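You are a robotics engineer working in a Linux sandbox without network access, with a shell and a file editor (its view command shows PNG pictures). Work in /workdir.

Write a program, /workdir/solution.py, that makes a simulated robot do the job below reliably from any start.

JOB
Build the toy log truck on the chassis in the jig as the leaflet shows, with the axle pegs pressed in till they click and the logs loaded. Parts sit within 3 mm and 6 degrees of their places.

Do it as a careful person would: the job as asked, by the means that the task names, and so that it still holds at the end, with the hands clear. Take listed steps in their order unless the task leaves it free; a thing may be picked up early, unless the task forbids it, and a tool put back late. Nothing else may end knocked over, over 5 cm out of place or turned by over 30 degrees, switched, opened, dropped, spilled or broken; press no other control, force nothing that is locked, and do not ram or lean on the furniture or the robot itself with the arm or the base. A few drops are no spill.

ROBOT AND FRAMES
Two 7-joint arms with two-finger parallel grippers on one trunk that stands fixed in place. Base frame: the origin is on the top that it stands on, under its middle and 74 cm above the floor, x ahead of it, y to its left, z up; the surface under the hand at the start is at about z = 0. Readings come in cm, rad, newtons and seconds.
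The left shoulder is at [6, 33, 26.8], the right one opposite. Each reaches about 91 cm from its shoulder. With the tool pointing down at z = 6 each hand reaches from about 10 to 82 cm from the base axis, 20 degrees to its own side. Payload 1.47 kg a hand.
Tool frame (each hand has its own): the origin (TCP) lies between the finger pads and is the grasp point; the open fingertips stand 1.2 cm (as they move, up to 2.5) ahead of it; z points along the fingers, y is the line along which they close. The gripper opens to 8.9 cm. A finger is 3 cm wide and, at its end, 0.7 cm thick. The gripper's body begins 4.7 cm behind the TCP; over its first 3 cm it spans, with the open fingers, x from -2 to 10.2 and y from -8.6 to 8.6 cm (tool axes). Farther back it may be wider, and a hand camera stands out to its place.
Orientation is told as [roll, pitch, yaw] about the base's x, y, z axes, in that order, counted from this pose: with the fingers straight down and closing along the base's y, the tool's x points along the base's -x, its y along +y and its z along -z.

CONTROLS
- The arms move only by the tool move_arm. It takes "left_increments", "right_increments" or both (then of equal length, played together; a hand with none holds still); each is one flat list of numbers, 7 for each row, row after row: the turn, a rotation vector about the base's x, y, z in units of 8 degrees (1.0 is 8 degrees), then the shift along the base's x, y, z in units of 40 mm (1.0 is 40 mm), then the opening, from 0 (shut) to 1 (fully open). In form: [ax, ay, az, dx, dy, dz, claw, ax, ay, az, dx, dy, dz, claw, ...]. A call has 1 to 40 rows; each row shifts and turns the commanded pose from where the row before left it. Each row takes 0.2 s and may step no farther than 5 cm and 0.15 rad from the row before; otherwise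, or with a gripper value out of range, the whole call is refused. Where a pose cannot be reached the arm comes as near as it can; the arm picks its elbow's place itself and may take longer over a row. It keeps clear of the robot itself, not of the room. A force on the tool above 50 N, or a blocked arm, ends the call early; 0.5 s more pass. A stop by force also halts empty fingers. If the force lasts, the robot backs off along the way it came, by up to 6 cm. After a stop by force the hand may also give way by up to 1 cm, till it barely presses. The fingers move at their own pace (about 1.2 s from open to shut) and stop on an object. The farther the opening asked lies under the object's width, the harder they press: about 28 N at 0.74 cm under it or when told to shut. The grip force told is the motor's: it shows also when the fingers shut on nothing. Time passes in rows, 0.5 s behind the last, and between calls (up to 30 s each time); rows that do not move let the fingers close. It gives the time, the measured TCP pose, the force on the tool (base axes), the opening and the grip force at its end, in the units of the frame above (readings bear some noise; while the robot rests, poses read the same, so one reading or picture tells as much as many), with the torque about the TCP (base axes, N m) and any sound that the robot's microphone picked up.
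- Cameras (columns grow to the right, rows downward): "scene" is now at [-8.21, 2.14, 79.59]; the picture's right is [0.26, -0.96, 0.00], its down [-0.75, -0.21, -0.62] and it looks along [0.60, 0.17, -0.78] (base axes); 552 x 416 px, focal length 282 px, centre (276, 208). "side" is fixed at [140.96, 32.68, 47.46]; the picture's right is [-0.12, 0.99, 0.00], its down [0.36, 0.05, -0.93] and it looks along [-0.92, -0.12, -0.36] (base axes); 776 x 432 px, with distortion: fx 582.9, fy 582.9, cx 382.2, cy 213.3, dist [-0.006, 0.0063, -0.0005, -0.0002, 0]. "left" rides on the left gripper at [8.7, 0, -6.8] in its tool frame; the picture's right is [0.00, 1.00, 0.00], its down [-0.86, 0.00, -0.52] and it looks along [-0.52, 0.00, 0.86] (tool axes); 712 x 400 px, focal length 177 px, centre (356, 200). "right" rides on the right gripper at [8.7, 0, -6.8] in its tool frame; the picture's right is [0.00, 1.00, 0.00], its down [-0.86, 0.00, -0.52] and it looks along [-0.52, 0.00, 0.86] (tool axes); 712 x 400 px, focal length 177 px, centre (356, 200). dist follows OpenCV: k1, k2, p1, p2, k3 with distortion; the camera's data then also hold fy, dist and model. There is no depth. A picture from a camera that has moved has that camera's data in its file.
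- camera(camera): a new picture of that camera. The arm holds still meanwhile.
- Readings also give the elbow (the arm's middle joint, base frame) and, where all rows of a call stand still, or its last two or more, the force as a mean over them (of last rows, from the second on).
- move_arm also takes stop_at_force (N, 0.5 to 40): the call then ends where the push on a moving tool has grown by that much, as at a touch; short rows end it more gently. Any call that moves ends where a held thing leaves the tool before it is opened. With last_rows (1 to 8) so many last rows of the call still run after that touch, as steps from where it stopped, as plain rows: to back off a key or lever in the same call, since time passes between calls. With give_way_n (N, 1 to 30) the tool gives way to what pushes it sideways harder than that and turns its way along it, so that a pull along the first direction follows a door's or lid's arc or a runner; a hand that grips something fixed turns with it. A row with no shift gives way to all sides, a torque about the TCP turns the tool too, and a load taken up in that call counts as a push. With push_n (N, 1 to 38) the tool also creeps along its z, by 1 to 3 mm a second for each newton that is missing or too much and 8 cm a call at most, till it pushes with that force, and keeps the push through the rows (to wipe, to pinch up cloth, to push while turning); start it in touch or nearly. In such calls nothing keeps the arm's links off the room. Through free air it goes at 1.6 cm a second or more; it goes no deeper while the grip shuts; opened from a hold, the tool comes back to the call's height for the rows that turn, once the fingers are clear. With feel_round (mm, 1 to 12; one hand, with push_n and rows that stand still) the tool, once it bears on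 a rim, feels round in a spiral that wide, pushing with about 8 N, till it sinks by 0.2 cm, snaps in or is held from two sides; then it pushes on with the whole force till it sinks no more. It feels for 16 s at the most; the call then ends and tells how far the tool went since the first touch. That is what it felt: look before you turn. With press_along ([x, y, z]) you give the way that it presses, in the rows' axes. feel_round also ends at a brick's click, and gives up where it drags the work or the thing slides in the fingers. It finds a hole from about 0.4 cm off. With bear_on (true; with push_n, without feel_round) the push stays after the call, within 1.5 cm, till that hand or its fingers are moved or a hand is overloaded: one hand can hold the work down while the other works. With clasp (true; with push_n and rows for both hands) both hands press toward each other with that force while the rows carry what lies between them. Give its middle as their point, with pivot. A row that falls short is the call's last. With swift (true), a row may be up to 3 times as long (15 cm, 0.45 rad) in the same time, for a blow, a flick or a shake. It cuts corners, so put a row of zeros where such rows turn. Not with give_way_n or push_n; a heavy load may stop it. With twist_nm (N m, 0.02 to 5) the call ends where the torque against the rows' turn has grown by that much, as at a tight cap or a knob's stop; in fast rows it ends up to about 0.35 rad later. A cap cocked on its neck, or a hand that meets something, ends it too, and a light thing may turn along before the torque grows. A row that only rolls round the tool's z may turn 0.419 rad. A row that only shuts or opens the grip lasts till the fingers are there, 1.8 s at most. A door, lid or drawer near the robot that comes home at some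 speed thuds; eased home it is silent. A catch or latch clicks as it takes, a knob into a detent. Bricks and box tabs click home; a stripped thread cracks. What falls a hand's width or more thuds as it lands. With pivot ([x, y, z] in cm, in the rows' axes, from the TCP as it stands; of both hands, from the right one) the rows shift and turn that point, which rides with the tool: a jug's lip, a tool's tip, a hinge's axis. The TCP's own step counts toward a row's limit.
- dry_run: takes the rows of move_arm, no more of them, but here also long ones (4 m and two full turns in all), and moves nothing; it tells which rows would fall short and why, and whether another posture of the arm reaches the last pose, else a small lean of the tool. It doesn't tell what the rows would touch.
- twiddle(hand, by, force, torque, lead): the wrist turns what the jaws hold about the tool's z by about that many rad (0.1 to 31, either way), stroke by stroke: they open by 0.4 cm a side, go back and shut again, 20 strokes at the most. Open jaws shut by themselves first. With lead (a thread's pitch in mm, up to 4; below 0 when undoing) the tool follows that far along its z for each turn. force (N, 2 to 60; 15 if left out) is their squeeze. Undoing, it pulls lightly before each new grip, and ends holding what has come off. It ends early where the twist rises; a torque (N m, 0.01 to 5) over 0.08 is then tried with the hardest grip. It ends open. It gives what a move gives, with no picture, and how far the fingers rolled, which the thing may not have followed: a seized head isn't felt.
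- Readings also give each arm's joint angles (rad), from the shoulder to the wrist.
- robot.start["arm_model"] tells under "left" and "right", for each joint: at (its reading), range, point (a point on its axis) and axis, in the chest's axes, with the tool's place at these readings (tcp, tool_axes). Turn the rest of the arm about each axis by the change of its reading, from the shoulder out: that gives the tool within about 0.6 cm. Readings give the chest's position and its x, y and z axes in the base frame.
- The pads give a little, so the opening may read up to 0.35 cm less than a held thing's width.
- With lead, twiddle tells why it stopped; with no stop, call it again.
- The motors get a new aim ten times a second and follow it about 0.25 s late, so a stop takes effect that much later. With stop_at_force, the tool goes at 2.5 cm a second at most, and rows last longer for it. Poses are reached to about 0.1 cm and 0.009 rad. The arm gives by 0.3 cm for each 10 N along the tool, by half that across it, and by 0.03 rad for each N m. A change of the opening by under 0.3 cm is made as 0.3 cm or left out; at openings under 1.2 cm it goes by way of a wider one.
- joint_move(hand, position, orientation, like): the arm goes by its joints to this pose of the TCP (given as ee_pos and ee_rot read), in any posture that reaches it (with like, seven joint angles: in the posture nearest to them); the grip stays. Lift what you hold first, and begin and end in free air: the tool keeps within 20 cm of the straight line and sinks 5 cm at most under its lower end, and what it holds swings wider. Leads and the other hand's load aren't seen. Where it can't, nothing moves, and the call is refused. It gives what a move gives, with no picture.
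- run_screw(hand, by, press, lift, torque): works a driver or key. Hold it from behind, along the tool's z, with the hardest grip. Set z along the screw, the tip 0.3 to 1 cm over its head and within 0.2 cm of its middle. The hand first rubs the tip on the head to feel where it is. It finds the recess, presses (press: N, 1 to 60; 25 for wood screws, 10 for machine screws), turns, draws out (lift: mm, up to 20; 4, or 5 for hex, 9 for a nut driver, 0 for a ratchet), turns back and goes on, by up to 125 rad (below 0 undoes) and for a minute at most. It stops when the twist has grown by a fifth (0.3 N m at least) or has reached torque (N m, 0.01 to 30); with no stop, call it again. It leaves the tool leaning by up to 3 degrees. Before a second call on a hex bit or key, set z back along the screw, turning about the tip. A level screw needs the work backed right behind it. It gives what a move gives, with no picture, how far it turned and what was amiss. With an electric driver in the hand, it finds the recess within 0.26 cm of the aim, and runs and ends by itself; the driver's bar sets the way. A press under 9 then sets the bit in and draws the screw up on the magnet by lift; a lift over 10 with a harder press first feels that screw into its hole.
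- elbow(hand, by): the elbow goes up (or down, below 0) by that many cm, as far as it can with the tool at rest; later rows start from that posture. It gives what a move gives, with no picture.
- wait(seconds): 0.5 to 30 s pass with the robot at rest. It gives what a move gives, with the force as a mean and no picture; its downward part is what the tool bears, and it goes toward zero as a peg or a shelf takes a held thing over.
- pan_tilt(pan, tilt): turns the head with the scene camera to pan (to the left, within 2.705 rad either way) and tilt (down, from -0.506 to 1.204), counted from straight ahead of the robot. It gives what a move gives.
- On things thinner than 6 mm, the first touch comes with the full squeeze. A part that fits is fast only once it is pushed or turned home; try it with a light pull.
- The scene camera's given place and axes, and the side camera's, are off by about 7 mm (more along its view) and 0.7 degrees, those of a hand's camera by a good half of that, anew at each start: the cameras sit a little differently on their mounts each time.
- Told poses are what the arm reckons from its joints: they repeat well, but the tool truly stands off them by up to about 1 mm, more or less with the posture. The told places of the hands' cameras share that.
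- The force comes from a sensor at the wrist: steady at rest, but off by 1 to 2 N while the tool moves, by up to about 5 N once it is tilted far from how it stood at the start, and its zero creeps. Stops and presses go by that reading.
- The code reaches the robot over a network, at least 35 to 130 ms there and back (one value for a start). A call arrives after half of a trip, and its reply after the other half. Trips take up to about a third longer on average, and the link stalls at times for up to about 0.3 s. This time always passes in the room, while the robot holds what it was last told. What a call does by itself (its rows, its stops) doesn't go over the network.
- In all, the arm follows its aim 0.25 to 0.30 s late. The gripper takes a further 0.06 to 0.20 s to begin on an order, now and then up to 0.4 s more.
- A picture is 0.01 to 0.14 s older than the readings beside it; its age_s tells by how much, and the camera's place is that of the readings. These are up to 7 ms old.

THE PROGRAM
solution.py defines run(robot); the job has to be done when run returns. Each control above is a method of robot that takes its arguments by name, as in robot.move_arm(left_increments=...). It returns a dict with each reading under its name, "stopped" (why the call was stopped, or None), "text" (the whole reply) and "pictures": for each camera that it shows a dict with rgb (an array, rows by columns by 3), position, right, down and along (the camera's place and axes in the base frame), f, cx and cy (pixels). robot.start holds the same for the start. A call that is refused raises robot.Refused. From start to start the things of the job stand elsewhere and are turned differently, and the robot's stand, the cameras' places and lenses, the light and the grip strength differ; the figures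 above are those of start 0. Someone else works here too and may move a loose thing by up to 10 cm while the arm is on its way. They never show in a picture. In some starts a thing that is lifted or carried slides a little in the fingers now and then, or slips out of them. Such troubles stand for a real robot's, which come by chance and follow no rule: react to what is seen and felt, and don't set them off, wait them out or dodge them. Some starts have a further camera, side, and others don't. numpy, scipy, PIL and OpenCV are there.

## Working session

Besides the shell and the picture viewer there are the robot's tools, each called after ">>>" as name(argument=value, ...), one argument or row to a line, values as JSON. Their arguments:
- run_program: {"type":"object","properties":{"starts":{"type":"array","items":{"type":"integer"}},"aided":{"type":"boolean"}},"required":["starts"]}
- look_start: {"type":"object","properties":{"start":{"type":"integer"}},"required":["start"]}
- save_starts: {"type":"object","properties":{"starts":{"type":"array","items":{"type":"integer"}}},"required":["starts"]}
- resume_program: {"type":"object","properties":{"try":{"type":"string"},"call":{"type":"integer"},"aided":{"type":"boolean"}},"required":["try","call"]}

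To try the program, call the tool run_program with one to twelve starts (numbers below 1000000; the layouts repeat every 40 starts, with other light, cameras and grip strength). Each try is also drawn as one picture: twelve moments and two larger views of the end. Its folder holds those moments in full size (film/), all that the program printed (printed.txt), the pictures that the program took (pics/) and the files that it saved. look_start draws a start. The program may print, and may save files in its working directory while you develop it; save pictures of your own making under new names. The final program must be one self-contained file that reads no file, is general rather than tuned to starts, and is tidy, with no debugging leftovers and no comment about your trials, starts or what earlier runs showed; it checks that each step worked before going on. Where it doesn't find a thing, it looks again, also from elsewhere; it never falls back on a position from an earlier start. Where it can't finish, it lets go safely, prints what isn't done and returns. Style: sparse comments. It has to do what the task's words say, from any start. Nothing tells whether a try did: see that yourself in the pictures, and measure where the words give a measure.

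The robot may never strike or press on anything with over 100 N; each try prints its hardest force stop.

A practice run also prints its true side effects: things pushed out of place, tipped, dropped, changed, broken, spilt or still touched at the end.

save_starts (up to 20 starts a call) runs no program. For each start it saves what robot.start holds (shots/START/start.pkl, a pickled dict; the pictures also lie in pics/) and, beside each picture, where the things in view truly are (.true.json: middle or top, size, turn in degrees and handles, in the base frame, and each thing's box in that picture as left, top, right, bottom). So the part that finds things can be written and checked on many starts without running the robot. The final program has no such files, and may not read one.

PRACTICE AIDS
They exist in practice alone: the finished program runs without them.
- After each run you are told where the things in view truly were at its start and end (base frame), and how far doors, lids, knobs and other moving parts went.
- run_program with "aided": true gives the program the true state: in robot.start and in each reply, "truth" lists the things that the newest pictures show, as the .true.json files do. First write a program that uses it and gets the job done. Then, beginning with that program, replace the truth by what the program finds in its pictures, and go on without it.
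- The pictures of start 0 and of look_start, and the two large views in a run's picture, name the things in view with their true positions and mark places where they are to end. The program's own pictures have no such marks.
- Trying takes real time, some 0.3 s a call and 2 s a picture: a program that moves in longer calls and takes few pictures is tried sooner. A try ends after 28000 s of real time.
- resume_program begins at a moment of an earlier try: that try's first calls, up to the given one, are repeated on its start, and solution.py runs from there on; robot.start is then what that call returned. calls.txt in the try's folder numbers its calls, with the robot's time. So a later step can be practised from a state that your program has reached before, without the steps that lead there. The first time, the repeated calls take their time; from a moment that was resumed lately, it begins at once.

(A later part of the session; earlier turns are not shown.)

```bash
cd /workdir && cat dev/g_cell.py dev/h_job.py dev/z_debug.py mk.sh
```

```text
# ---------------------------------------------------------------- the bench as the robot knows it

# The leaflet stands behind the board.
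BEHIND = box('table', (-45, -22), (-24, 24), (0, 24))
# Places (TCP, heading, lean) from which the hand camera takes in the board.
OVERVIEW = [((2, 4, 27), -90, 25), ((3, 0, 17), -15, 25), ((2, -4, 15), -80, -12),
            ((4, 2, 16), -165, 0), ((0, -12, 18), -90, 35)]


class Part:
    def __init__(self, kind, T):
        self.kind, self.pose, self.built = kind, T, False


class Cell:
    """The arm, its camera, and where the jig and the parts are."""

    def __init__(self, robot):
        self.robot = robot
        self.arm = Arm(robot, 'left')
        self.parts = [Part(kind, T) for kind, places in HOLDERS.items() for T in places] + [Part('cab', None)]
        self.jig, self.mount = np.eye(4), np.eye(4)
        self.load, self.held = None, None

    def part_solids(self, without=None):
        return [s for p in self.parts if p.pose is not None and p is not without and p is not self.load
                for s in placed(SHAPES[p.kind], p.pose)]

    def obstacles(self, without=None):
        return JIG + BEHIND + self.part_solids(without)

    def scenery(self, view, without=None):
        """All that a view should show besides the jig and one part."""
        solids = self.part_solids(without) + placed(gripper(view.width), view.tool)
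        if self.load and self.load is not without:
            solids += placed(SHAPES[self.load.kind], view.tool @ self.held)
        return solids

    def snap(self):
        view = View(self.robot.camera(camera=self.arm.hand)['pictures'][self.arm.hand])
        view.width = self.arm.width
        return self.locate_view(view, self.jig)

    def locate_view(self, view, jig):
        view.eye = inv(jig) @ view.told @ self.mount
        view.tool = inv(jig) @ view.told @ inv(self.arm.camera)
        return view

    def fit_jig(self, view, prior, reaches):
        return fit(LANDMARKS, np.eye(4), [(view, FITTINGS + self.scenery(view))], prior, reaches, spacing=3.5)

    def look(self):
        """Takes a picture and trims the arm's frame by what it shows of the jig."""
        view = self.snap()
        error, view.support = self.fit_jig(view, belief(0.04, 0.07), (2, 1.5))
        self.arm.frame = self.jig @ error
        return self.locate_view(view, self.arm.frame)

    def calibrate(self, views):
        """Finds the jig's pose and the camera's seat on the hand from several views."""
        for reaches in ((8, 4, 2), (2, 1.5)):
            sights = []
            for view in views:
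                error, view.support = self.fit_jig(self.locate_view(view, self.jig), belief(1, 2), reaches)
                if view.support > 0.3:
                    sights.append((view.told, inv(view.eye) @ error))
            if len(sights) < 3:
                return False

            def misfit(x):
                jig, mount = nudged(self.jig, x[:6]), nudged(np.eye(4), x[6:])
                errors = [offset(told @ mount @ seen, jig) / np.repeat([0.03, 0.002], 3) for told, seen in sights]
                return np.concatenate(errors + [x[6:] / np.repeat([0.6, 0.012], 3)])
            best = least_squares(misfit, np.zeros(12), loss='soft_l1', f_scale=2.0, x_scale='jac')
            self.jig, self.mount = nudged(self.jig, best.x[:6]), nudged(np.eye(4), best.x[6:])
        self.arm.frame = self.jig
        for view in views:
            self.locate_view(view, self.jig)
        return np.median(np.abs(best.fun)) < 2

    def park_other_arm(self):
        other = Arm(self.robot, 'right')
        up = shifted(other.pose, Z * max(36 - other.pose[2, 3], 0))
        other.move([up, pose([*other.shoulder[:2] + (26, -14), 40], up[:3, :3])])

    def survey(self):
        arm = self.arm
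        self.jig = arm.frame = rough_jig([View(self.robot.start['pictures'][name]) for name in ('scene', 'left', 'right')])[1]
        self.park_other_arm()
        place, heading, lean = OVERVIEW[0]
        arm.swing(pose(place + 6 * Z, hand_axes(heading, lean)))
        views, seats = [], []
        for place, heading, lean in OVERVIEW:
            self.travel(pose(place, hand_axes(heading, lean)))
            views.append(self.snap())
            seats.append(offset(inv(arm.told) @ views[-1].told, arm.camera))
            if len(views) == 1:
                error, support = self.fit_jig(self.locate_view(views[0], self.jig), belief(2, 3), (14, 8, 4, 2))
                self.jig = arm.frame = self.jig @ error
        arm.camera = nudged(arm.camera, np.median(seats, 0))
        self.calibrate(views)
        return views

    def travel(self, target, rise=None):
        """Goes up, across and down to a pose, as low as stays clear of everything."""
        arm = self.arm
        start = arm.target if rise is None else shifted(arm.target, rise)
        room = Room(self.obstacles())
        groups = [(points, need + 1.0) for points, need in hand_points(round(max(arm.width, arm.opening), 1))]
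        if self.load:
            groups.insert(0, (apply(self.held, part_points(self.load.kind)), 0.8))
        for height in max(start[2, 3], target[2, 3]) + np.arange(0, 25, 1.5):
            a, b = (shifted(T, Z * (height - T[2, 3])) for T in (start, target))
            across = arm.between(a, b)
            halves = [nudged(p, offset(q, p) / 2) for p, q in zip([a] + across, across)]
            if room.spare(groups, across[:-1] + halves, 0.0) >= 0:
                break
        path = [start, a] + across + [shifted(target, Z * min(height - target[2, 3], 0.5)), target]
        path = [T for before, T in zip([arm.target] + path, path) if norm(offset(T, before)) > 1e-3]
        if path and not arm.move(path):
            raise Setback(f'the move was cut short: {arm.stopped}')


# ---------------------------------------------------------------- the job

# How far before its goal a part can first touch something.
LEAD = {'wheel': 0.5, 'peg': 3.4, 'cab': 1.4, 'stake': 1.15, 'log': 0.0}
PEG_STANDS_OUT = 1.0
NEARBY = [(0, 0), (0, 1), (0, -1), (1, 0), (-1, 0), (0, 2), (0, -2), (1, 1), (-1, -1), (1, -1), (-1, 1)]


def misplacement(kind, T, goal):
    """Distance (cm) and angle (degrees) between two poses of a part."""
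    if kind == 'cab':
        return norm((T - goal)[:3, 3]), np.degrees(norm(offset(T, goal)[3:]))
    tilt = angle(T[:3, 2], goal[:3, 2])
    return norm((T - goal)[:3, 3]), min(tilt, 180 - tilt) if kind in ('wheel', 'log') else tilt


class Job(Cell):
    def see(self, part, T, views, prior, reaches=(4, 2, 1.5)):
        scenes = [(view, JIG + self.scenery(view, part)) for view in views]
        return fit(SHAPES[part.kind], T, scenes, prior, reaches, 1.5, part is self.load)

    def release_poses(self, kind, goal):
        if kind == 'log':
            return [(shifted(goal, h * Z), 3 * h) for h in (0.1, 0.4, 0.7, 1.0, 1.3)]
        return [(shifted(goal, PEG_STANDS_OUT * goal[:3, 2]) if kind == 'peg' else goal, 0)]

    def plan(self, part, options):
        held, widths, costs = grips(part.kind)
        solids = self.obstacles(part)
        stations = [Station(self.arm, part.kind, own, held, widths, solids, room)
                    for own, room in (([(part.pose, 0)], ROOM_TO_TAKE), (options, ROOM_TO_LEAVE))]
        found = cheapest(stations, costs)
        if found is None:
            return None
        g, (first, last) = found
        return held[g], widths[g], stations[0].poses[first], stations[1].poses[last]

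    def take(self, part, options):
        arm = self.arm
        grip, width, start, end = self.plan(part, options)
        tool = start @ grip
        arm.opening = min(width + ROOM_TO_TAKE, FULL_WIDTH)
        self.travel(shifted(tool, 4.5 * way_out(tool)))
        view = self.look()
        seen, support = self.see(part, start, [view], belief(0.15, 3))
        self.note('pick', part, seen, start, support, view)
        if part.kind == 'cab':
            start = seen
        tool = start @ grip
        arm.move([shifted(tool, 2 * way_out(tool)), tool], touch=10)
        arm.settle(tool, 0.1, 1)
        arm.grip(width - 0.9)
        self.held = nudged(inv(grip), offset(inv(arm.pose) @ start, inv(grip)) * (1, 0, 1, 0, 1, 0))
        self.load, self.width = part, width
        return end

    def feel_load(self, view):
        T = view.tool @ self.held
        seen, support = self.see(self.load, T, [view], belief((0.3, 0.05, 0.3), (1, 6, 1), view.tool))
        self.note('held', self.load, seen, T, support, view)
        seen, support = self.see(self.load, T, [view], belief((0.04, 0.05, 0.04), (0.5, 2, 0.5), view.tool))
        self.note('held2', self.load, seen, T, support, view)
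        self.held = inv(view.tool) @ seen

    def put(self, part, goal, end):
        arm, kind = self.arm, part.kind
        back = goal[:3, 2] if kind == 'peg' else Z
        across = (X, Z) if kind == 'peg' else (X, Y)
        lead = LEAD[kind] - (PEG_STANDS_OUT if kind == 'peg' else 0)
        self.travel(shifted(end, (lead + 1.3) * back) @ inv(self.held), rise=Z * (LEAD[kind] % 3.4 + 1.0))
        for k, (a, b) in enumerate(NEARBY[:3]):
            self.feel_load(self.look())
            tool = shifted(end, 0.07 * (a * across[0] + b * across[1])) @ inv(self.held)
            before = shifted(tool, (lead + 0.25) * back)
            arm.move([before])
            arm.settle(before, {'wheel': (0.15, 0.05, 0.15), 'peg': (0.07, 0.2, 0.07), 'log': 0.2}.get(kind, (0.08, 0.08, 0.2)))
            arm.move([shifted(arm.target, -(lead + 0.25 + (0.15 if kind in ('wheel', 'cab', 'stake') else 0)) * back)], 0.25, touch=5)
            left = (arm.pose - tool)[:3, 3] @ back
            self.note('insert', part, arm.pose @ self.held, end, left, None)
            if left < 0.25 or (kind == 'peg' and left < 1.1):
                break
            arm.move([shifted(before, 0.5 * back)])
        if kind in ('stake', 'cab'):
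            arm.move([shifted(tool, -0.45 * back)], 0.3, touch=12)
            self.note('press', part, arm.pose @ self.held, end, 0, None)
        arm.grip(self.width + ROOM_TO_LEAVE)
        part.pose, self.load = goal, None
        if kind == 'peg':
            self.press(part, goal)
        arm.move([shifted(arm.target, 5 * way_out(arm.target))])
        view = self.look()
        seen, support = self.see(part, goal, [view], belief(0.15, 3))
        self.note('done', part, seen, goal, support, view)
        part.built = True

    def press(self, part, goal):
        arm, out = self.arm, goal[:3, 2]
        head = goal[:3, 3] + 1.1 * out
        turn = hand_axes(-90)
        tool = pose(head + 1.5 * out + (finger_reach(0) - 1.3) * Z, turn)
        arm.move([shifted(arm.target, 1.0 * out), shifted(tool, 2.8 * out)])
        arm.grip(0)
        view = self.look()
        seen, support = self.see(part, shifted(goal, 1.4 * out), [view], belief(0.5, 3))
        self.note('out', part, seen, goal, support, view)
        arm.move([shifted(tool, (PEG_STANDS_OUT + 0.5) * out)], 0.4, touch=5)
        for _ in range(30):
            error = offset(tool, arm.pose)[:3]
            self.note('push', part, arm.pose, tool, 0, None)
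            if norm(arm.force) > 30 or error @ out > 0.35:
                break
            arm.move([shifted(arm.target, 0.7 * (error - out * (error @ out)) - 0.15 * out)])
        arm.move([shifted(tool, 1.0 * out)], 0.5)
        arm.opening = 3.0

    def note(self, *args):
        pass

    def build(self, steps):
        for kind, goal in steps:
            part = min((p for p in self.parts if p.kind == kind and not p.built), key=lambda p: norm((p.pose - goal)[:3, 3]))
            end = self.take(part, self.release_poses(kind, goal))
            self.put(part, goal, end)


import pickle, time, traceback, os
np.set_printoptions(precision=2, suppress=True, linewidth=200)
class Logger:
    def __init__(s, robot):
        s.robot=robot; s.start=robot.start; s.Refused=robot.Refused; s.log=[('start',{},s.pack(robot.start))]; s.truth=robot.start.get('truth'); s.t=0
        s.out=open('notes.txt','w')
    def pack(s,r):
        r=dict(r)
        if r.get('pictures'): r['pictures']={k:{**v,'rgb':cv2.imencode('.png',np.array(v['rgb']))[1]} for k,v in r['pictures'].items()}
        return r
    def say(s,*a): print(f'[{len(s.log)-1} {s.t:.0f}s]',*a,file=s.out,flush=True)
    def __getattr__(s,name):
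        def call(**k):
            try: r=getattr(s.robot,name)(**k)
            except s.Refused as e:
                s.log.append((name,k,{'refused':str(e)})); s.say('REFUSED',name,e); raise
            s.log.append((name,k,s.pack(r))); s.t=r.get('t',s.t)
            if r.get('truth'): s.truth=r['truth']
            if name!='camera':
                extra=[l for l in r['text'].split('\n') if l and not l.startswith(('left_','right_','chest','head pan','t:','left joints','stopped in row'))]
                extra=[l for l in extra if not l.startswith(('stops so far','right joints'))]
                if extra: s.say('TEXT',name,*extra)
                if r.get('stopped') and 'as much as was asked' not in r['stopped']: s.say('STOP',r['stopped'])
            return r
        return call
    def save(s): pickle.dump(s.log,open('log.pkl','wb'))
class Debug(Job):
    def note(s,tag,part,T,ref,value,view):
        r=s.robot;a=s.arm;tr=''
        if view is not None:
            c=apply(T,{'peg':(0,0,-1.15),'stake':(0,0,1.6),'cab':(0,0,2.9)}.get(part.kind,(0,0,0)))
            for t in getattr(r,'truth',None) or []:
                p=apply(inv(s.true_jig),t['centre'])
                if part.kind in t['name'].split() and norm(p-c)<3 and (part.kind!='log' or 'cab' not in t['name']): tr=f"true-seen {p-c}"
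            tr+=f' jig {offset(inv(s.jig)@a.frame,np.eye(4))[:3]} {view.support:.2f}'
        d=offset(T,ref)
        r.say(tag,part.kind,'d',d[:3],np.degrees(d[3:]).round(1),f'{value:.2f}','F',a.force.round(1),'w',a.width,tr)
def run(robot):
    r=Logger(robot); t0=time.time()
    try:
        job=Debug(r)
        w=np.array([t['centre'] for t in r.start['truth'] if 'wheel' in t['name']])
        views=job.survey()
        job.true_jig=job.jig
        r.say('jig',job.jig[:3,3],np.degrees(rotvec(job.jig)),'mount',offset(job.mount,np.eye(4))*[1,1,1,57,57,57],[round(v.support,2) for v in views],'cam',job.arm.camera[:3,3],os.path.exists('/workdir/NOTES.md'))
        cab=[t for l in r.log for t in l[2].get('truth') or [] if 'cab' in t['name']][-1]
        T=inv(job.jig)@pose(np.array(cab['centre'])-2.9*Z,about(Z,cab['yaw']-90))
        job.parts[-1].pose,sup=job.see(job.parts[-1],T,views,belief(1,10),(8,4,2,1.5))
        r.say('cab',T[:3,3],job.parts[-1].pose[:3,3],sup)
        job.build(STEPS[8:] if w[:,1].mean()>22 else [STEPS[k] for k in (1,3,5,7,0,2,4,6)])
    except Exception: r.say(traceback.format_exc());print(traceback.format_exc()[-200:])
    finally:
        r.say('real',time.time()-t0);r.save()
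#!/bin/sh
cd /workdir; cat dev/[a-h]_*.py dev/${1:-z_debug}.py > solution.py; python3 -c "import ast;ast.parse(open('/workdir/solution.py').read())"
```

```bash
cd /workdir && cat tmp/fake.py tmp/lib.py tmp/replay.py tmp/t_plan.py tmp/truth.py; ls runs runs/007_start3 ; cat runs/007_start17/notes.txt | cut -c1-200 | head -120
```

```text
"""kinematic stand-in robot: python3 tmp/fake.py LAYOUT"""
import sys,os,pickle
sys.path.insert(0,'/workdir/tmp');import truth
import importlib.util
spec=importlib.util.spec_from_file_location('sol','/workdir/solution.py');S=importlib.util.module_from_spec(spec);spec.loader.exec_module(S)
globals().update({k:v for k,v in vars(S).items() if not k.startswith('__')})
NOM=pose((8.64,0,-6.86),Rotation.from_matrix(np.array([[0,-.8557,-.5174],[1,0,0],[0,-.5174,.8557]])).as_matrix())
def cab_pose(i):
    t=[t for t in truth.things(i) if 'cab' in t['name']][0]
    return pose(np.array(t['centre'])-2.9*Z,about(Z,t['yaw']-90)),t
class Fake:
    class Refused(Exception): pass
    def __init__(s,i,hook=None):
        s.start=pickle.load(open(f'/workdir/shots/{i}/start.pkl','rb'));s.hook=hook;s.n=0
        s.J=pose(truth.origin(i)+4*truth.U,about(Z,45));s.t=0
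        s.T={h:pose(s.start[h+'_ee_pos'],Rotation.from_euler('xyz',s.start[h+'_ee_rot']).as_matrix()@DOWN) for h in('left','right')}
        s.w={'left':8.87,'right':8.87};s.held=None;s.f=0
        s.parts=[[k,s.J@T] for k in HOLDERS for T in HOLDERS[k]]+[['cab',cab_pose(i)[0]]]
        s.M=pose((.3,.14,-.5),rot([.006,0,.006]));s.start['truth']=truth.things(i)
    def reply(s,stop=None):
        r={'stopped':stop,'text':'','t':s.t}
        for h,T in s.T.items():
            r.update({h+'_ee_pos':T[:3,3].round(2).tolist(),h+'_ee_rot':Rotation.from_matrix(T[:3,:3]@DOWN).as_euler('xyz').round(3).tolist(),h+'_force':[0,0,0],h+'_width':s.w[h],h+'_grasp_force':28 if s.held else 0})
        return r
    def wait(s,seconds): s.t+=seconds;return s.reply()
    def dry_run(s,**k): return {'text':'fake'}
    def pan_tilt(s,**k): return s.reply()
    def joint_move(s,hand,position,orientation,like=None):
        s.T[hand]=pose(position,Rotation.from_euler('xyz',orientation).as_matrix()@DOWN);s.t+=4;return s.reply()
    def move_arm(s,left_increments=None,right_increments=None,stop_at_force=None):
        h='left' if left_increments else 'right';rows=np.reshape(left_increments or right_increments,(-1,7));s.t+=.65
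        assert len(rows)<=40
        for r in rows:
            assert norm(r[3:6])*4<=5 and norm(r[:3])*np.radians(8)<=.15 and 0<=r[6]<=1,r
            s.t+=max(.2,norm(r[3:6])*4/2.5 if stop_at_force else 0)
            s.T[h]=T=nudged(s.T[h],np.r_[r[3:6]*4,r[:3]*np.radians(8)]);w=r[6]*8.88
            if h!='left': continue
            if abs(w-s.w[h])>.3 and not r[:6].any(): s.t+=1
            if s.held and w>s.w[h]: s.held=None
            if not s.held and w<s.w[h]:
                for p in s.parts:
                    for pt,cl,wd,_ in PINCHES[p[0]]:
                        q=apply(inv(T)@p[1],pt)
                        if not s.held and w<wd<s.w[h]+.01 and abs(q[0])<1.5 and abs(q[1])<.8 and -1<q[2]<finger_reach(wd) and (p[0]!='cab' or abs((p[1][:3,:3]@cl)@T[:3,1])>.8): s.held=(p,inv(T)@p[1]);s.w[h]=wd
            if s.held: s.held[0][1]=T@s.held[1]
            else: s.w[h]=w
            if s.hook:
                stop=s.hook(s)
                if stop: return s.reply(stop)
        return s.reply()
    def camera(s,camera):
        E=s.T[camera]@NOM;pic=dict(position=E[:3,3],right=E[:3,0],down=E[:3,1],along=E[:3,2],f=176.6,cx=356,cy=200,rgb=np.zeros((400,712,3),'u1'))
        v=View(pic,s.M);px=np.stack(np.meshgrid(np.arange(712.),np.arange(400.)),-1).reshape(-1,2)
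        sol=placed(JIG,s.J)+placed(gripper(s.w[camera]),s.T[camera])+[x for k,T in s.parts for x in placed(SHAPES[k],T)]
        d,p,n=cast(sol,v.eye[:3,3],v.rays(px))
        pic['rgb']=cv2.GaussianBlur(looks(p,n).reshape(400,712,3),None,.7).astype('u1')
        return {'pictures':{camera:pic},'stopped':None,'text':''}
if __name__=='__main__':
    os.makedirs('/tmp/fake',exist_ok=True);os.chdir('/tmp/fake');S.run(Fake(int(sys.argv[1])))
import sys,glob,pickle,time
for f in sorted(glob.glob('/workdir/dev/[a-h]_*.py')): exec(compile(open(f).read(),f,'exec'))
np.set_printoptions(precision=3,suppress=True,linewidth=170)
NOM=pose((8.64,0,-6.86),np.array([[0,-.8557,-.5174],[1,0,0],[0,-.5174,.8557]]));NOM[:3,:3]=Rotation.from_matrix(NOM[:3,:3]).as_matrix()
def draw(view,es,box=None,s=3,gam=.7):
    x0,y0,x1,y1=box or (0,0,*view.size)
    im=cv2.resize(view.rgb[y0:y1,x0:x1,::-1].astype('u1'),None,fx=s,fy=s,interpolation=cv2.INTER_CUBIC)
    im=(255*(im/255.)**gam).astype('u1')
    for e in es:
        for p,n,d,w in zip(e.pixels,e.across,e.shift,e.weight):
            a=(p-[x0,y0]+.5)*s-.5;b=a+n*d*s
            if w>.1: cv2.line(im,tuple((a*16).astype(int)),tuple((b*16).astype(int)),(0,255,255),1,cv2.LINE_AA,4)
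            cv2.circle(im,tuple((a*16).astype(int)),14,(0,255,0) if w>.1 else (0,0,255),-1,cv2.LINE_AA,4)
    return im
def sheet(ims,cols,name='/workdir/tmp/f.png'):
    h=max(i.shape[0] for i in ims);w=max(i.shape[1] for i in ims)
    ims=[cv2.copyMakeBorder(i,0,h-i.shape[0],0,w-i.shape[1],0) for i in ims]
    while len(ims)%cols: ims.append(ims[0]*0)
    cv2.imwrite(name,np.vstack([np.hstack(ims[k:k+cols]) for k in range(0,len(ims),cols)]))
exec(open('/workdir/tmp/lib.py').read())
def load(run):
    log=pickle.load(open(glob.glob(f'/workdir/runs/{run}*/log.pkl')[0],'rb'))
    for n,k,r in log:
        for p in (r.get('pictures') or {}).values(): p['rgb']=cv2.imdecode(p['rgb'],1)
    return log
class End(Exception): pass
class Replay:
    class Refused(Exception): pass
    def __init__(s,log): s.log=log;s.start=log[0][2];s.i=0
    def __getattr__(s,name):
        def call(**k):
            s.i+=1
            if s.i>=len(s.log) or s.log[s.i][0]!=name: raise End(f'{s.i} {name}')
            if 'refused' in s.log[s.i][2]: raise s.Refused(s.log[s.i][2]['refused'])
            return s.log[s.i][2]
        return call
def survey_views(log,hand='left'):
    "calibrated cell and a view for each picture of that hand, by call number"
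    c=Cell(Replay(log));c.jig=rough_jig([View(log[0][2]['pictures'][n]) for n in('scene','left','right')])[1]
    vs={};w=8.87;c.arm.camera=NOM
    for i,(n,k,r) in enumerate(log):
        w=r.get(hand+'_width',w)
        if n=='camera' and hand in r['pictures']: v=View(r['pictures'][hand]);v.width=w;vs[i]=v
    first=list(vs.values())[:5]
    c.jig=c.jig@c.fit_jig(c.locate_view(first[0],c.jig),belief(2,3),(14,8,4,2))[0]
    c.calibrate(first)
    for v in vs.values():
        e,v.support=c.fit_jig(c.locate_view(v,c.jig),belief(.04,.07),(2,1.5));c.locate_view(v,c.jig@e)
    return c,vs
def crop(v,p,r=3.0,s=None,marks=()):
    px,d=v.project(np.array(p,float));h=int(r*v.f[0]/d);s=s or 200/h
    M=np.array([[s,0,200-s*px[0]],[0,s,200-s*px[1]]])
    im=cv2.warpAffine(v.rgb[...,::-1],M,(400,400),flags=cv2.INTER_CUBIC).clip(0,255);im=(255*(im/255)**.7).astype('u1')
    for m in marks:
        for q in v.project(np.array(m,float))[0]: cv2.circle(im,tuple(((M@[*q,1])*16).astype(int)),12,(0,255,0),-1,cv2.LINE_AA,4)
    return im
exec(open('/workdir/tmp/lib.py').read())
sys.path.insert(0,'/workdir/tmp');import truth
class R: pass
def mk(i):
    r=R();r.start=pickle.load(open(f'/workdir/shots/{i}/start.pkl','rb'))
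    arm=Arm(r,'left');arm.frame=pose(truth.origin(i)+4*truth.U,about(Z,45));return arm
def desc(arm,T):
    st,tw=arm.strain(T)
    return f'head {np.degrees(np.arctan2(T[1,0],T[0,0])):.0f} lean {np.degrees(np.arcsin(T[2,0])):.0f} roll {np.degrees(np.arcsin(T[2,1])):.0f} st {st:.2f} tw {np.degrees(tw):.0f}'
if __name__=='__main__':
  for i in map(int,sys.argv[1:]):
    arm=mk(i);print(arm.camera.round(2)[:3].tolist(),arm.span,arm.crank,arm.length)
    parts=[[k,T] for k in HOLDERS for T in HOLDERS[k]]+[['cab',pose((15,-30,1.4))]]
    done=[]
    for kind,goal in STEPS:
        t=time.time()
        p=min([p for p in parts if p[0]==kind and not any(p is d for d in done)],key=lambda p:norm(p[1][:3,3]-goal[:3,3]))
        sol=JIG+[s for q in parts if q is not p for s in placed(SHAPES[q[0]],q[1])]
        G,W,C=grips(kind)
        opts=[(shifted(goal,h*Z),3*h) for h in (0.1,.4,.7,1,1.3)] if kind=='log' else [(shifted(goal,goal[:3,2]*1.0) if kind=='peg' else goal,0)]
        S=[Station(arm,kind,[(p[1],0)],G,W,sol,ROOM_TO_TAKE),Station(arm,kind,opts,G,W,sol,ROOM_TO_LEAVE)]
        r=cheapest(S,C)
        if r is None: print(kind,'NONE');continue
        g,(a,b)=r
        pt=apply(inv(G[g]),PINCHES[kind][0][0])
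        print(kind,goal[:3,3],f'px {pt[0]:.2f} depth {finger_reach(W[g])-pt[2]:.2f} |',desc(arm,S[0].tools[g,a]),'|',desc(arm,S[1].tools[g,b]),f'dz {S[1].poses[b][2,3]-goal[2,3]:.1f} cost {C[g]:.1f} {S[0].cost[g,a]:.1f} {S[1].cost[g,b]:.1f} n {S[0].checked.sum()+S[1].checked.sum()} {time.time()-t:.1f}s')
        p[1]=goal;done.append(p)
import pickle,json,glob,numpy as np
def things(i):
    th={}
    for f in glob.glob(f'/workdir/shots/{i}/pics/*.true.json'):
        for t in json.load(open(f))['things']:
            th[(t['name'],tuple(t['centre']))]=t
    return list(th.values())
U=np.array([1,1,0])/2**.5;V=np.array([-1,1,0])/2**.5
def origin(i):
    w=np.array([t['centre'] for t in things(i) if 'wheel' in t['name']])
    return w.mean(0)*[1,1,0]
if __name__=='__main__':
    import collections
    acc=collections.defaultdict(list)
    for i in range(40):
        o=origin(i)
        for t in things(i):
            d=np.array(t['centre'])-o
            p=np.array([d@U,d@V,d[2]])
            if 'cab' in t['name']: print(i,o[:2].round(2),'cab',p.round(1),t['yaw']-45,t['tilt'], 'dist L',np.hypot(t['centre'][0]-6,t['centre'][1]-33).round(1),'R',np.hypot(t['centre'][0]-6,t['centre'][1]+33).round(1))
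            else: acc[(t['name'],round(p[0]/2+.13),round(p[1]/2+.13))].append(list(p)+[t['yaw'],t['tilt']])
    for k,v in sorted(acc.items()):
        v=np.array(v);print(k,len(v),v.mean(0).round(2),v.std(0).round(2))
    print([t for t in things(10)])
runs:
003_start10
004_start3
005_start9
006_start3
006_start6
007_start12
007_start17
007_start3
007_start6

runs/007_start3:
calls.txt
film
film.png
log.pkl
notes.txt
pics
printed.txt
solution.py
[12 26s] jig [54.12 21.62  0.22] [-0.04  0.   45.09] mount [-0.39  0.03 -0.48  0.22  0.16 -0.11] [np.float64(0.93), np.float64(0.92), np.float64(0.95), np.float64(0.79), np.float64(0.92)] cam [ 8.69 -
[12 26s] cab [  6.72 -24.76   1.17] [  6.8  -24.66   1.46] 0.9250313194614154
[14 30s] pick wheel d [-0.06  0.05 -0.01] [-0.2 -0.  -0. ] 1.00 F [-0.1  0.6 -0.2] w 6.61 true-seen [-0.07 -0.08 -0.22] jig [ 0.01 -0.01 -0.04] 0.93
[19 37s] held wheel d [ 0.06 -0.03 -0.01] [-0.1  0.   0.2] 0.77 F [-0.3 -0.3 -0.1] w 4.99 true-seen [-0.06 -0.03 -0.15] jig [0.   0.02 0.  ] 0.83
[19 37s] held2 wheel d [ 0.06 -0.02 -0.02] [-0.1  0.   0.1] 0.77 F [-0.3 -0.3 -0.1] w 4.99 true-seen [-0.06 -0.04 -0.14] jig [0.   0.02 0.  ] 0.83
[22 40s] insert wheel d [ 0.01  0.03 -0.08] [-0.2  0.   0.1] -0.07 F [-0.3 -0.6  0.6] w 4.99 
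[25 42s] done wheel d [-0.07 -0.02  0.08] [-0.2  0.   1.4] 0.83 F [-0.1 -0.3 -0. ] w 5.77 true-seen [-0.06  0.08 -0.29] jig [ 0.04  0.01 -0.03] 0.92
[27 45s] pick wheel d [-0.06  0.01  0.02] [ 0.  -0.   0.2] 1.00 F [-0.1 -0.1  0. ] w 6.55 true-seen [-0.08 -0.06 -0.23] jig [0.05 0.   0.01] 0.89
[31 51s] held wheel d [ 0.07 -0.02  0.03] [-0.2  0.   0.1] 0.89 F [-0.6 -0.1 -0.1] w 4.99 true-seen [-0.06 -0.04 -0.18] jig [ 0.06 -0.01 -0.  ] 0.90
[31 51s] held2 wheel d [ 0.06 -0.    0.02] [-0.2  0.   0.2] 0.90 F [-0.6 -0.1 -0.1] w 4.99 true-seen [-0.06 -0.06 -0.17] jig [ 0.06 -0.01 -0.  ] 0.90
[33 53s] insert wheel d [ 0.09 -0.   -0.04] [ 0.3  0.1 -0.2] -0.03 F [-0.4  0.5  1.5] w 4.99 
[36 55s] done wheel d [-0.05  0.01  0.01] [ 0.   0.  -0.2] 1.00 F [-0.5 -0.2 -0.1] w 5.8 true-seen [-0.06 -0.1  -0.23] jig [ 0.05 -0.02  0.02] 0.94
[38 57s] pick peg d [ 0.03  0.06 -0.01] [ 1.4  0.  -0.5] 0.96 F [ 0.2 -0.4 -0.1] w 3.07 true-seen [-0.02 -0.1  -0.18] jig [ 0.07 -0.02  0.01] 0.93
[42 63s] held peg d [ 0.05 -0.08 -0.02] [-2.4 -0.  -1.2] 0.73 F [ 0.  -0.   0.2] w 1.48 true-seen [ 0.01  0.03 -0.21] jig [ 0.07  0.01 -0.01] 0.95
[42 63s] held2 peg d [ 0.02 -0.02 -0.02] [-0.4 -0.  -0.6] 0.70 F [ 0.  -0.   0.2] w 1.48 true-seen [ 0.03 -0.03 -0.17] jig [ 0.07  0.01 -0.01] 0.95
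[44 67s] insert peg d [-0.01  0.79  0.02] [ 0.2 -0.3 -0.1] 0.78 F [-0.  -2.7 -0.7] w 1.48 
[48 70s] out peg d [0.1  1.68 0.19] [0.4 0.  0.3] 0.77 F [-0.1 -0.1 -0. ] w 0.0 true-seen [-0.15  0.11 -0.39] jig [ 0.04  0.06 -0.  ] 0.81
[49 72s] push peg d [ 0.1   1.67 -0.06] [0.3 0.3 0.1] 0.00 F [-0.1  2.6  0.2] w 0.0 
[50 72s] push peg d [0.03 1.57 0.02] [0.3 0.3 0.1] 0.00 F [0.  2.7 0. ] w 0.0 
[51 73s] push peg d [ 0.01  1.37 -0.04] [0.3 0.3 0.1] 0.00 F [0.  2.7 0.2] w 0.0 
[52 74s] push peg d [-0.02  1.35  0.  ] [0.4 0.4 0.2] 0.00 F [ 0.2  3.2 -0.1] w 0.0 
[53 75s] push peg d [ 0.01  1.28 -0.02] [0.5 0.4 0.2] 0.00 F [0.3 4.8 0.1] w 0.0 
[54 76s] push peg d [-0.01  1.23 -0.05] [0.6 0.4 0.3] 0.00 F [0.4 6.4 0.3] w 0.0 
[55 76s] push peg d [ 0.02  1.16 -0.08] [0.7 0.4 0.3] 0.00 F [0.4 8.7 0.9] w 0.0 
[56 77s] push peg d [ 0.02  1.11 -0.05] [0.8 0.5 0.4] 0.00 F [ 0.2 10.1  0.7] w 0.0 
[57 78s] push peg d [ 0.04  1.07 -0.08] [0.9 0.6 0.5] 0.00 F [ 0.5 11.8  1. ] w 0.0 
[58 79s] push peg d [ 0.08  0.99 -0.03] [1.  0.6 0.5] 0.00 F [ 0.3 13.7  0.5] w 0.0 
[59 79s] push peg d [0.01 0.59 0.06] [0.8 0.5 0.4] 0.00 F [ 0.6  8.  -0.7] w 0.0 
[60 80s] push peg d [-0.02  0.44  0.03] [0.6 0.3 0.3] 0.00 F [ 1.1  8.3 -0.1] w 0.0 
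[61 81s] push peg d [0.01 0.27 0.06] [0.7 0.3 0.3] 0.00 F [ 0.9  7.9 -0.9] w 0.0 
[62 82s] push peg d [-0.03  0.14  0.  ] [0.6 0.3 0.3] 0.00 F [1.4 8.3 0. ] w 0.0 
[63 82s] push peg d [ 0.   -0.01 -0.  ] [0.6 0.3 0.3] 0.00 F [ 1.1  8.1 -0.4] w 0.0 
[64 83s] TEXT move_arm heard: snap
[64 83s] push peg d [ 0.03 -0.19 -0.01] [0.6 0.3 0.2] 0.00 F [0.6 8.1 0.5] w 0.0 
[65 84s] push peg d [ 0.02 -0.31  0.01] [0.6 0.3 0.3] 0.00 F [1.1 8.1 0. ] w 0.0 
[66 85s] push peg d [ 0.02 -0.31 -0.01] [0.7 0.3 0.3] 0.00 F [ 0.8 10.2  1.7] w 0.0 
[67 86s] push peg d [ 0.04 -0.34 -0.  ] [0.9 0.3 0.4] 0.00 F [ 0.1 14.2  2.2] w 0.0 
[68 86s] push peg d [ 0.05 -0.34 -0.  ] [1.  0.3 0.5] 0.00 F [ 0.3 16.   2.7] w 0.0 
[69 87s] push peg d [ 0.04 -0.35  0.01] [1.2 0.3 0.6] 0.00 F [ 1.  19.   3.8] w 0.0 
[70 88s] push peg d [ 0.07 -0.42 -0.01] [1.2 0.5 0.6] 0.00 F [-0.3 21.4  6.8] w 0.0 
[73 91s] done peg d [ 0.   -0.12 -0.06] [-0.1 -0.  -0. ] 1.00 F [-0.1 -0.1  0.3] w 2.99 true-seen [-0.05 -0.2  -0.16] jig [ 0.04 -0.04  0.02] 0.91
[75 94s] pick peg d [-0.05 -0.01 -0.01] [ 0.5  0.  -0.6] 0.92 F [ 0.  -0.   0.4] w 2.99 true-seen [-0.15 -0.12 -0.23] jig [-0.   -0.05 -0.05] 0.87
[80 100s] held peg d [ 0.04 -0.07  0.01] [ 1.7 -0.   0.2] 0.69 F [ 0.1 -0.1  0.2] w 1.45 true-seen [-0.08 -0.11 -0.23] jig [-0.01 -0.06 -0.01] 0.90
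[80 100s] held2 peg d [ 0.03 -0.    0.  ] [ 0.5 -0.   0. ] 0.66 F [ 0.1 -0.1  0.2] w 1.45 true-seen [-0.08 -0.18 -0.2 ] jig [-0.01 -0.06 -0.01] 0.90
[82 104s] insert peg d [ 0.03 -1.07  0.01] [-0.1  0.2  0.1] 1.06 F [ 0.5 -0.9 -0.2] w 1.45 
[86 108s] out peg d [ 0.  -1.4  0. ] [0. 0. 0.] 0.00 F [-0.1 -0.1  0.1] w 0.0 true-seen [-0.06 -1.42 -0.82] jig [-0.01 -0.03 -0.06] 0.89
[87 109s] push peg d [-0.04 -2.77  0.14] [ 0.   0.1 -0.4] 0.00 F [-0.4 -1.6  0.5] w 0.0 
[88 110s] push peg d [-0.   -2.74 -0.01] [-0.2  0.1 -0.4] 0.00 F [-0.4 -3.3  0.9] w 0.0 
[89 110s] push peg d [-0.01 -2.66  0.1 ] [-0.4  0.2 -0.5] 0.00 F [ 0.4 -6.1  0.3] w 0.0 
[90 111s] push peg d [-0.06 -2.64  0.05] [-0.5  0.2 -0.6] 0.00 F [ 0.2 -7.6  0.2] w 0.0 
[91 112s] push peg d [-0.08 -2.65  0.03] [-0.7  0.2 -0.6] 0.00 F [ 0.1 -9.1  0.1] w 0.0 
[92 113s] push peg d [-0.12 -2.62  0.08] [-0.9  0.2 -0.7] 0.00 F [ -0.  -12.    0.3] w 0.0 
[93 114s] push peg d [-0.09 -2.58  0.12] [-1.1  0.2 -0.7] 0.00 F [ -0.9 -13.7   0.1] w 0.0 
[94 114s] push peg d [-0.05 -2.55  0.11] [-1.3  0.  -0.6] 0.00 F [ -0.2 -15.8   0.1] w 0.0 
[95 115s] push peg d [-0.02 -2.49  0.1 ] [-1.4  0.  -0.7] 0.00 F [ -0.3 -17.    0.6] w 0.0 
[96 116s] push peg d [ 0.01 -2.34  0.11] [-1.4  0.  -0.6] 0.00 F [ -0.3 -16.8   0.9] w 0.0 
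[97 117s] push peg d [ 0.03 -2.22  0.07] [-1.5  0.  -0.6] 0.00 F [ -0.5 -17.5   1.9] w 0.0 
[98 118s] push peg d [ 0.   -2.05  0.08] [-1.5 -0.1 -0.6] 0.00 F [  0.1 -17.5   2.1] w 0.0 
[99 118s] push peg d [-0.01 -1.97  0.07] [-1.6 -0.1 -0.7] 0.00 F [  0.4 -18.2   2.6] w 0.0 
[100 119s] push peg d [-0.03 -1.85  0.04] [-1.6 -0.2 -0.7] 0.00 F [  0.1 -18.2   3. ] w 0.0 
[101 120s] push peg d [-0.01 -1.71  0.05] [-1.5 -0.1 -0.7] 0.00 F [ -0.4 -17.9   3.1] w 0.0 
[102 121s] push peg d [ 0.02 -1.61  0.01] [-1.7 -0.2 -0.7] 0.00 F [ -0.1 -18.7   3.3] w 0.0 
[103 121s] push peg d [ 0.02 -1.45  0.03] [-1.6 -0.1 -0.7] 0.00 F [ -0.  -18.1   3.2] w 0.0 
[104 122s] push peg d [ 0.02 -1.35 -0.  ] [-1.7 -0.1 -0.7] 0.00 F [  0.  -19.    3.6] w 0.0 
[105 123s] push peg d [ 0.05 -1.15 -0.01] [-1.5 -0.1 -0.7] 0.00 F [ -0.  -18.1   3.4] w 0.0 
[106 124s] push peg d [ 0.   -0.98  0.02] [-1.6 -0.1 -0.7] 0.00 F [  0.1 -19.    3.1] w 0.0 
[107 124s] push peg d [ 0.01 -0.82  0.02] [-1.5 -0.1 -0.6] 0.00 F [ -0.4 -18.3   3. ] w 0.0 
[108 125s] push peg d [-0.   -0.78  0.02] [-1.7 -0.2 -0.7] 0.00 F [  0.1 -19.1   3.5] w 0.0 
[109 126s] push peg d [-0.04 -0.52 -0.  ] [-1.5 -0.1 -0.7] 0.00 F [  0.5 -17.6   3.1] w 0.0 
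[110 127s] push peg d [-0.05 -0.31 -0.04] [-1.4 -0.1 -0.7] 0.00 F [ -0.1 -17.3   3.5] w 0.0 
[111 128s] push peg d [ 0.   -0.31 -0.03] [-1.6 -0.1 -0.7] 0.00 F [ -0.1 -18.6   3.1] w 0.0 
[112 128s] push peg d [ 0.07 -0.07 -0.02] [-1.6 -0.1 -0.6] 0.00 F [ -0. -18.   3.] w 0.0 
[113 129s] push peg d [ 0.01  0.08 -0.03] [-1.5 -0.2 -0.6] 0.00 F [  0.5 -17.7   3.2] w 0.0 
[114 130s] push peg d [ 0.05  0.27 -0.04] [-1.3 -0.1 -0.6] 0.00 F [  0.  -17.2   3.2] w 0.0 
[115 131s] push peg d [-0.04  0.46 -0.02] [-1.5 -0.2 -0.6] 0.00 F [  0.5 -17.3   2.8] w 0.0 
[118 133s] done peg d [ 0.12 -0.06 -0.05] [0.5 0.  0.6] 0.41 F [-0.1  0.1  0.3] w 2.99 true-seen [-0.09  0.28 -0.58] jig [ 0.02 -0.02 -0.02] 0.24
[120 136s] pick wheel d [0.11 0.01 0.03] [-0.5  0.   0.7] 0.10 F [-0.1  0.1  0.2] w 6.61 true-seen [ 0.13  2.37 -0.26] jig [-0.   -0.    0.01] 0.13
[125 142s] held wheel d [-0.06 -0.02  0.08] [2.  0.  0.3] 0.13 F [0.5 0.4 0.3] w 4.09  jig [ 0.03 -0.   -0.  ] 0.33
[125 142s] held2 wheel d [-0.01 -0.   -0.01] [0.4 0.  0.1] 0.11 F [0.5 0.4 0.3] w 4.09  jig [ 0.03 -0.   -0.  ] 0.33
[127 144s] insert wheel d [ 0.03  0.   -0.19] [-0.   0.1  0.5] -0.19 F [0.1 0.1 0. ] w 4.09 
[130 147s] done wheel d [-0.05  0.05  0.02] [-1.  -0.  -0.9] 0.15 F [0.1 0.1 0.1] w 5.8  jig [ 0. -0.  0.] 0.25
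[132 149s] pick wheel d [-0.    0.04  0.03] [-0.3 -0.   0. ] 0.09 F [-0.1 -0.2  0.2] w 6.61 true-seen [-0.48  2.33 -0.24] jig [-0.05 -0.   -0.05] 0.13
[136 156s] STOP stopped in row 7 (left hand): the force on the tool passed its limit at 50 N (the readings are from after the stop); the commanded pose is now the measured one
[136 156s] Traceback (most recent call last):
  File "solution.py", line 985, in run
    job.build(STEPS[8:] if w[:,1].mean()>22 else [STEPS[k] for k in (1,3,5,7,0,2,4,6)])
    ~~~~~~~~~^^^^^^^^^^^^^^^^^^^^^^^^^^^^^^^^^^^^^^^^^^^^^^^^^^^^^^^^^^^^^^^^^^^^^^^^^^
  File "solution.py", line 933, in build
    self.put(part, goal, end)
    ~~~~~~~~^^^^^^^^^^^^^^^^^
  File "solution.py", line 880, in put
    self.travel(shifted(end, (lead + 1.3) * back) @ inv(self.held), rise=Z * (LEAD[kind] % 3.4 + 1.0))
    ~~~~~~~~~~~^^^^^^^^^^^^^^^^^^^^^^^^^^^^^^^^^^^^^^^^^^^^^^^^^^^^^^^^^^^^^^^^^^^^^^^^^^^^^^^^^^^^^^^
  File "solution.py", line 808, in travel
    raise Setback(f'the move was cut short: {arm.stopped}')
<run_path>.Setback: the move was cut short: stopped in row 7 (left hand): the force on the tool passed its limit at 50 N (the readings are from after the stop); the commanded pose is now the measured 

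[136 156s] real 363.75498056411743
```

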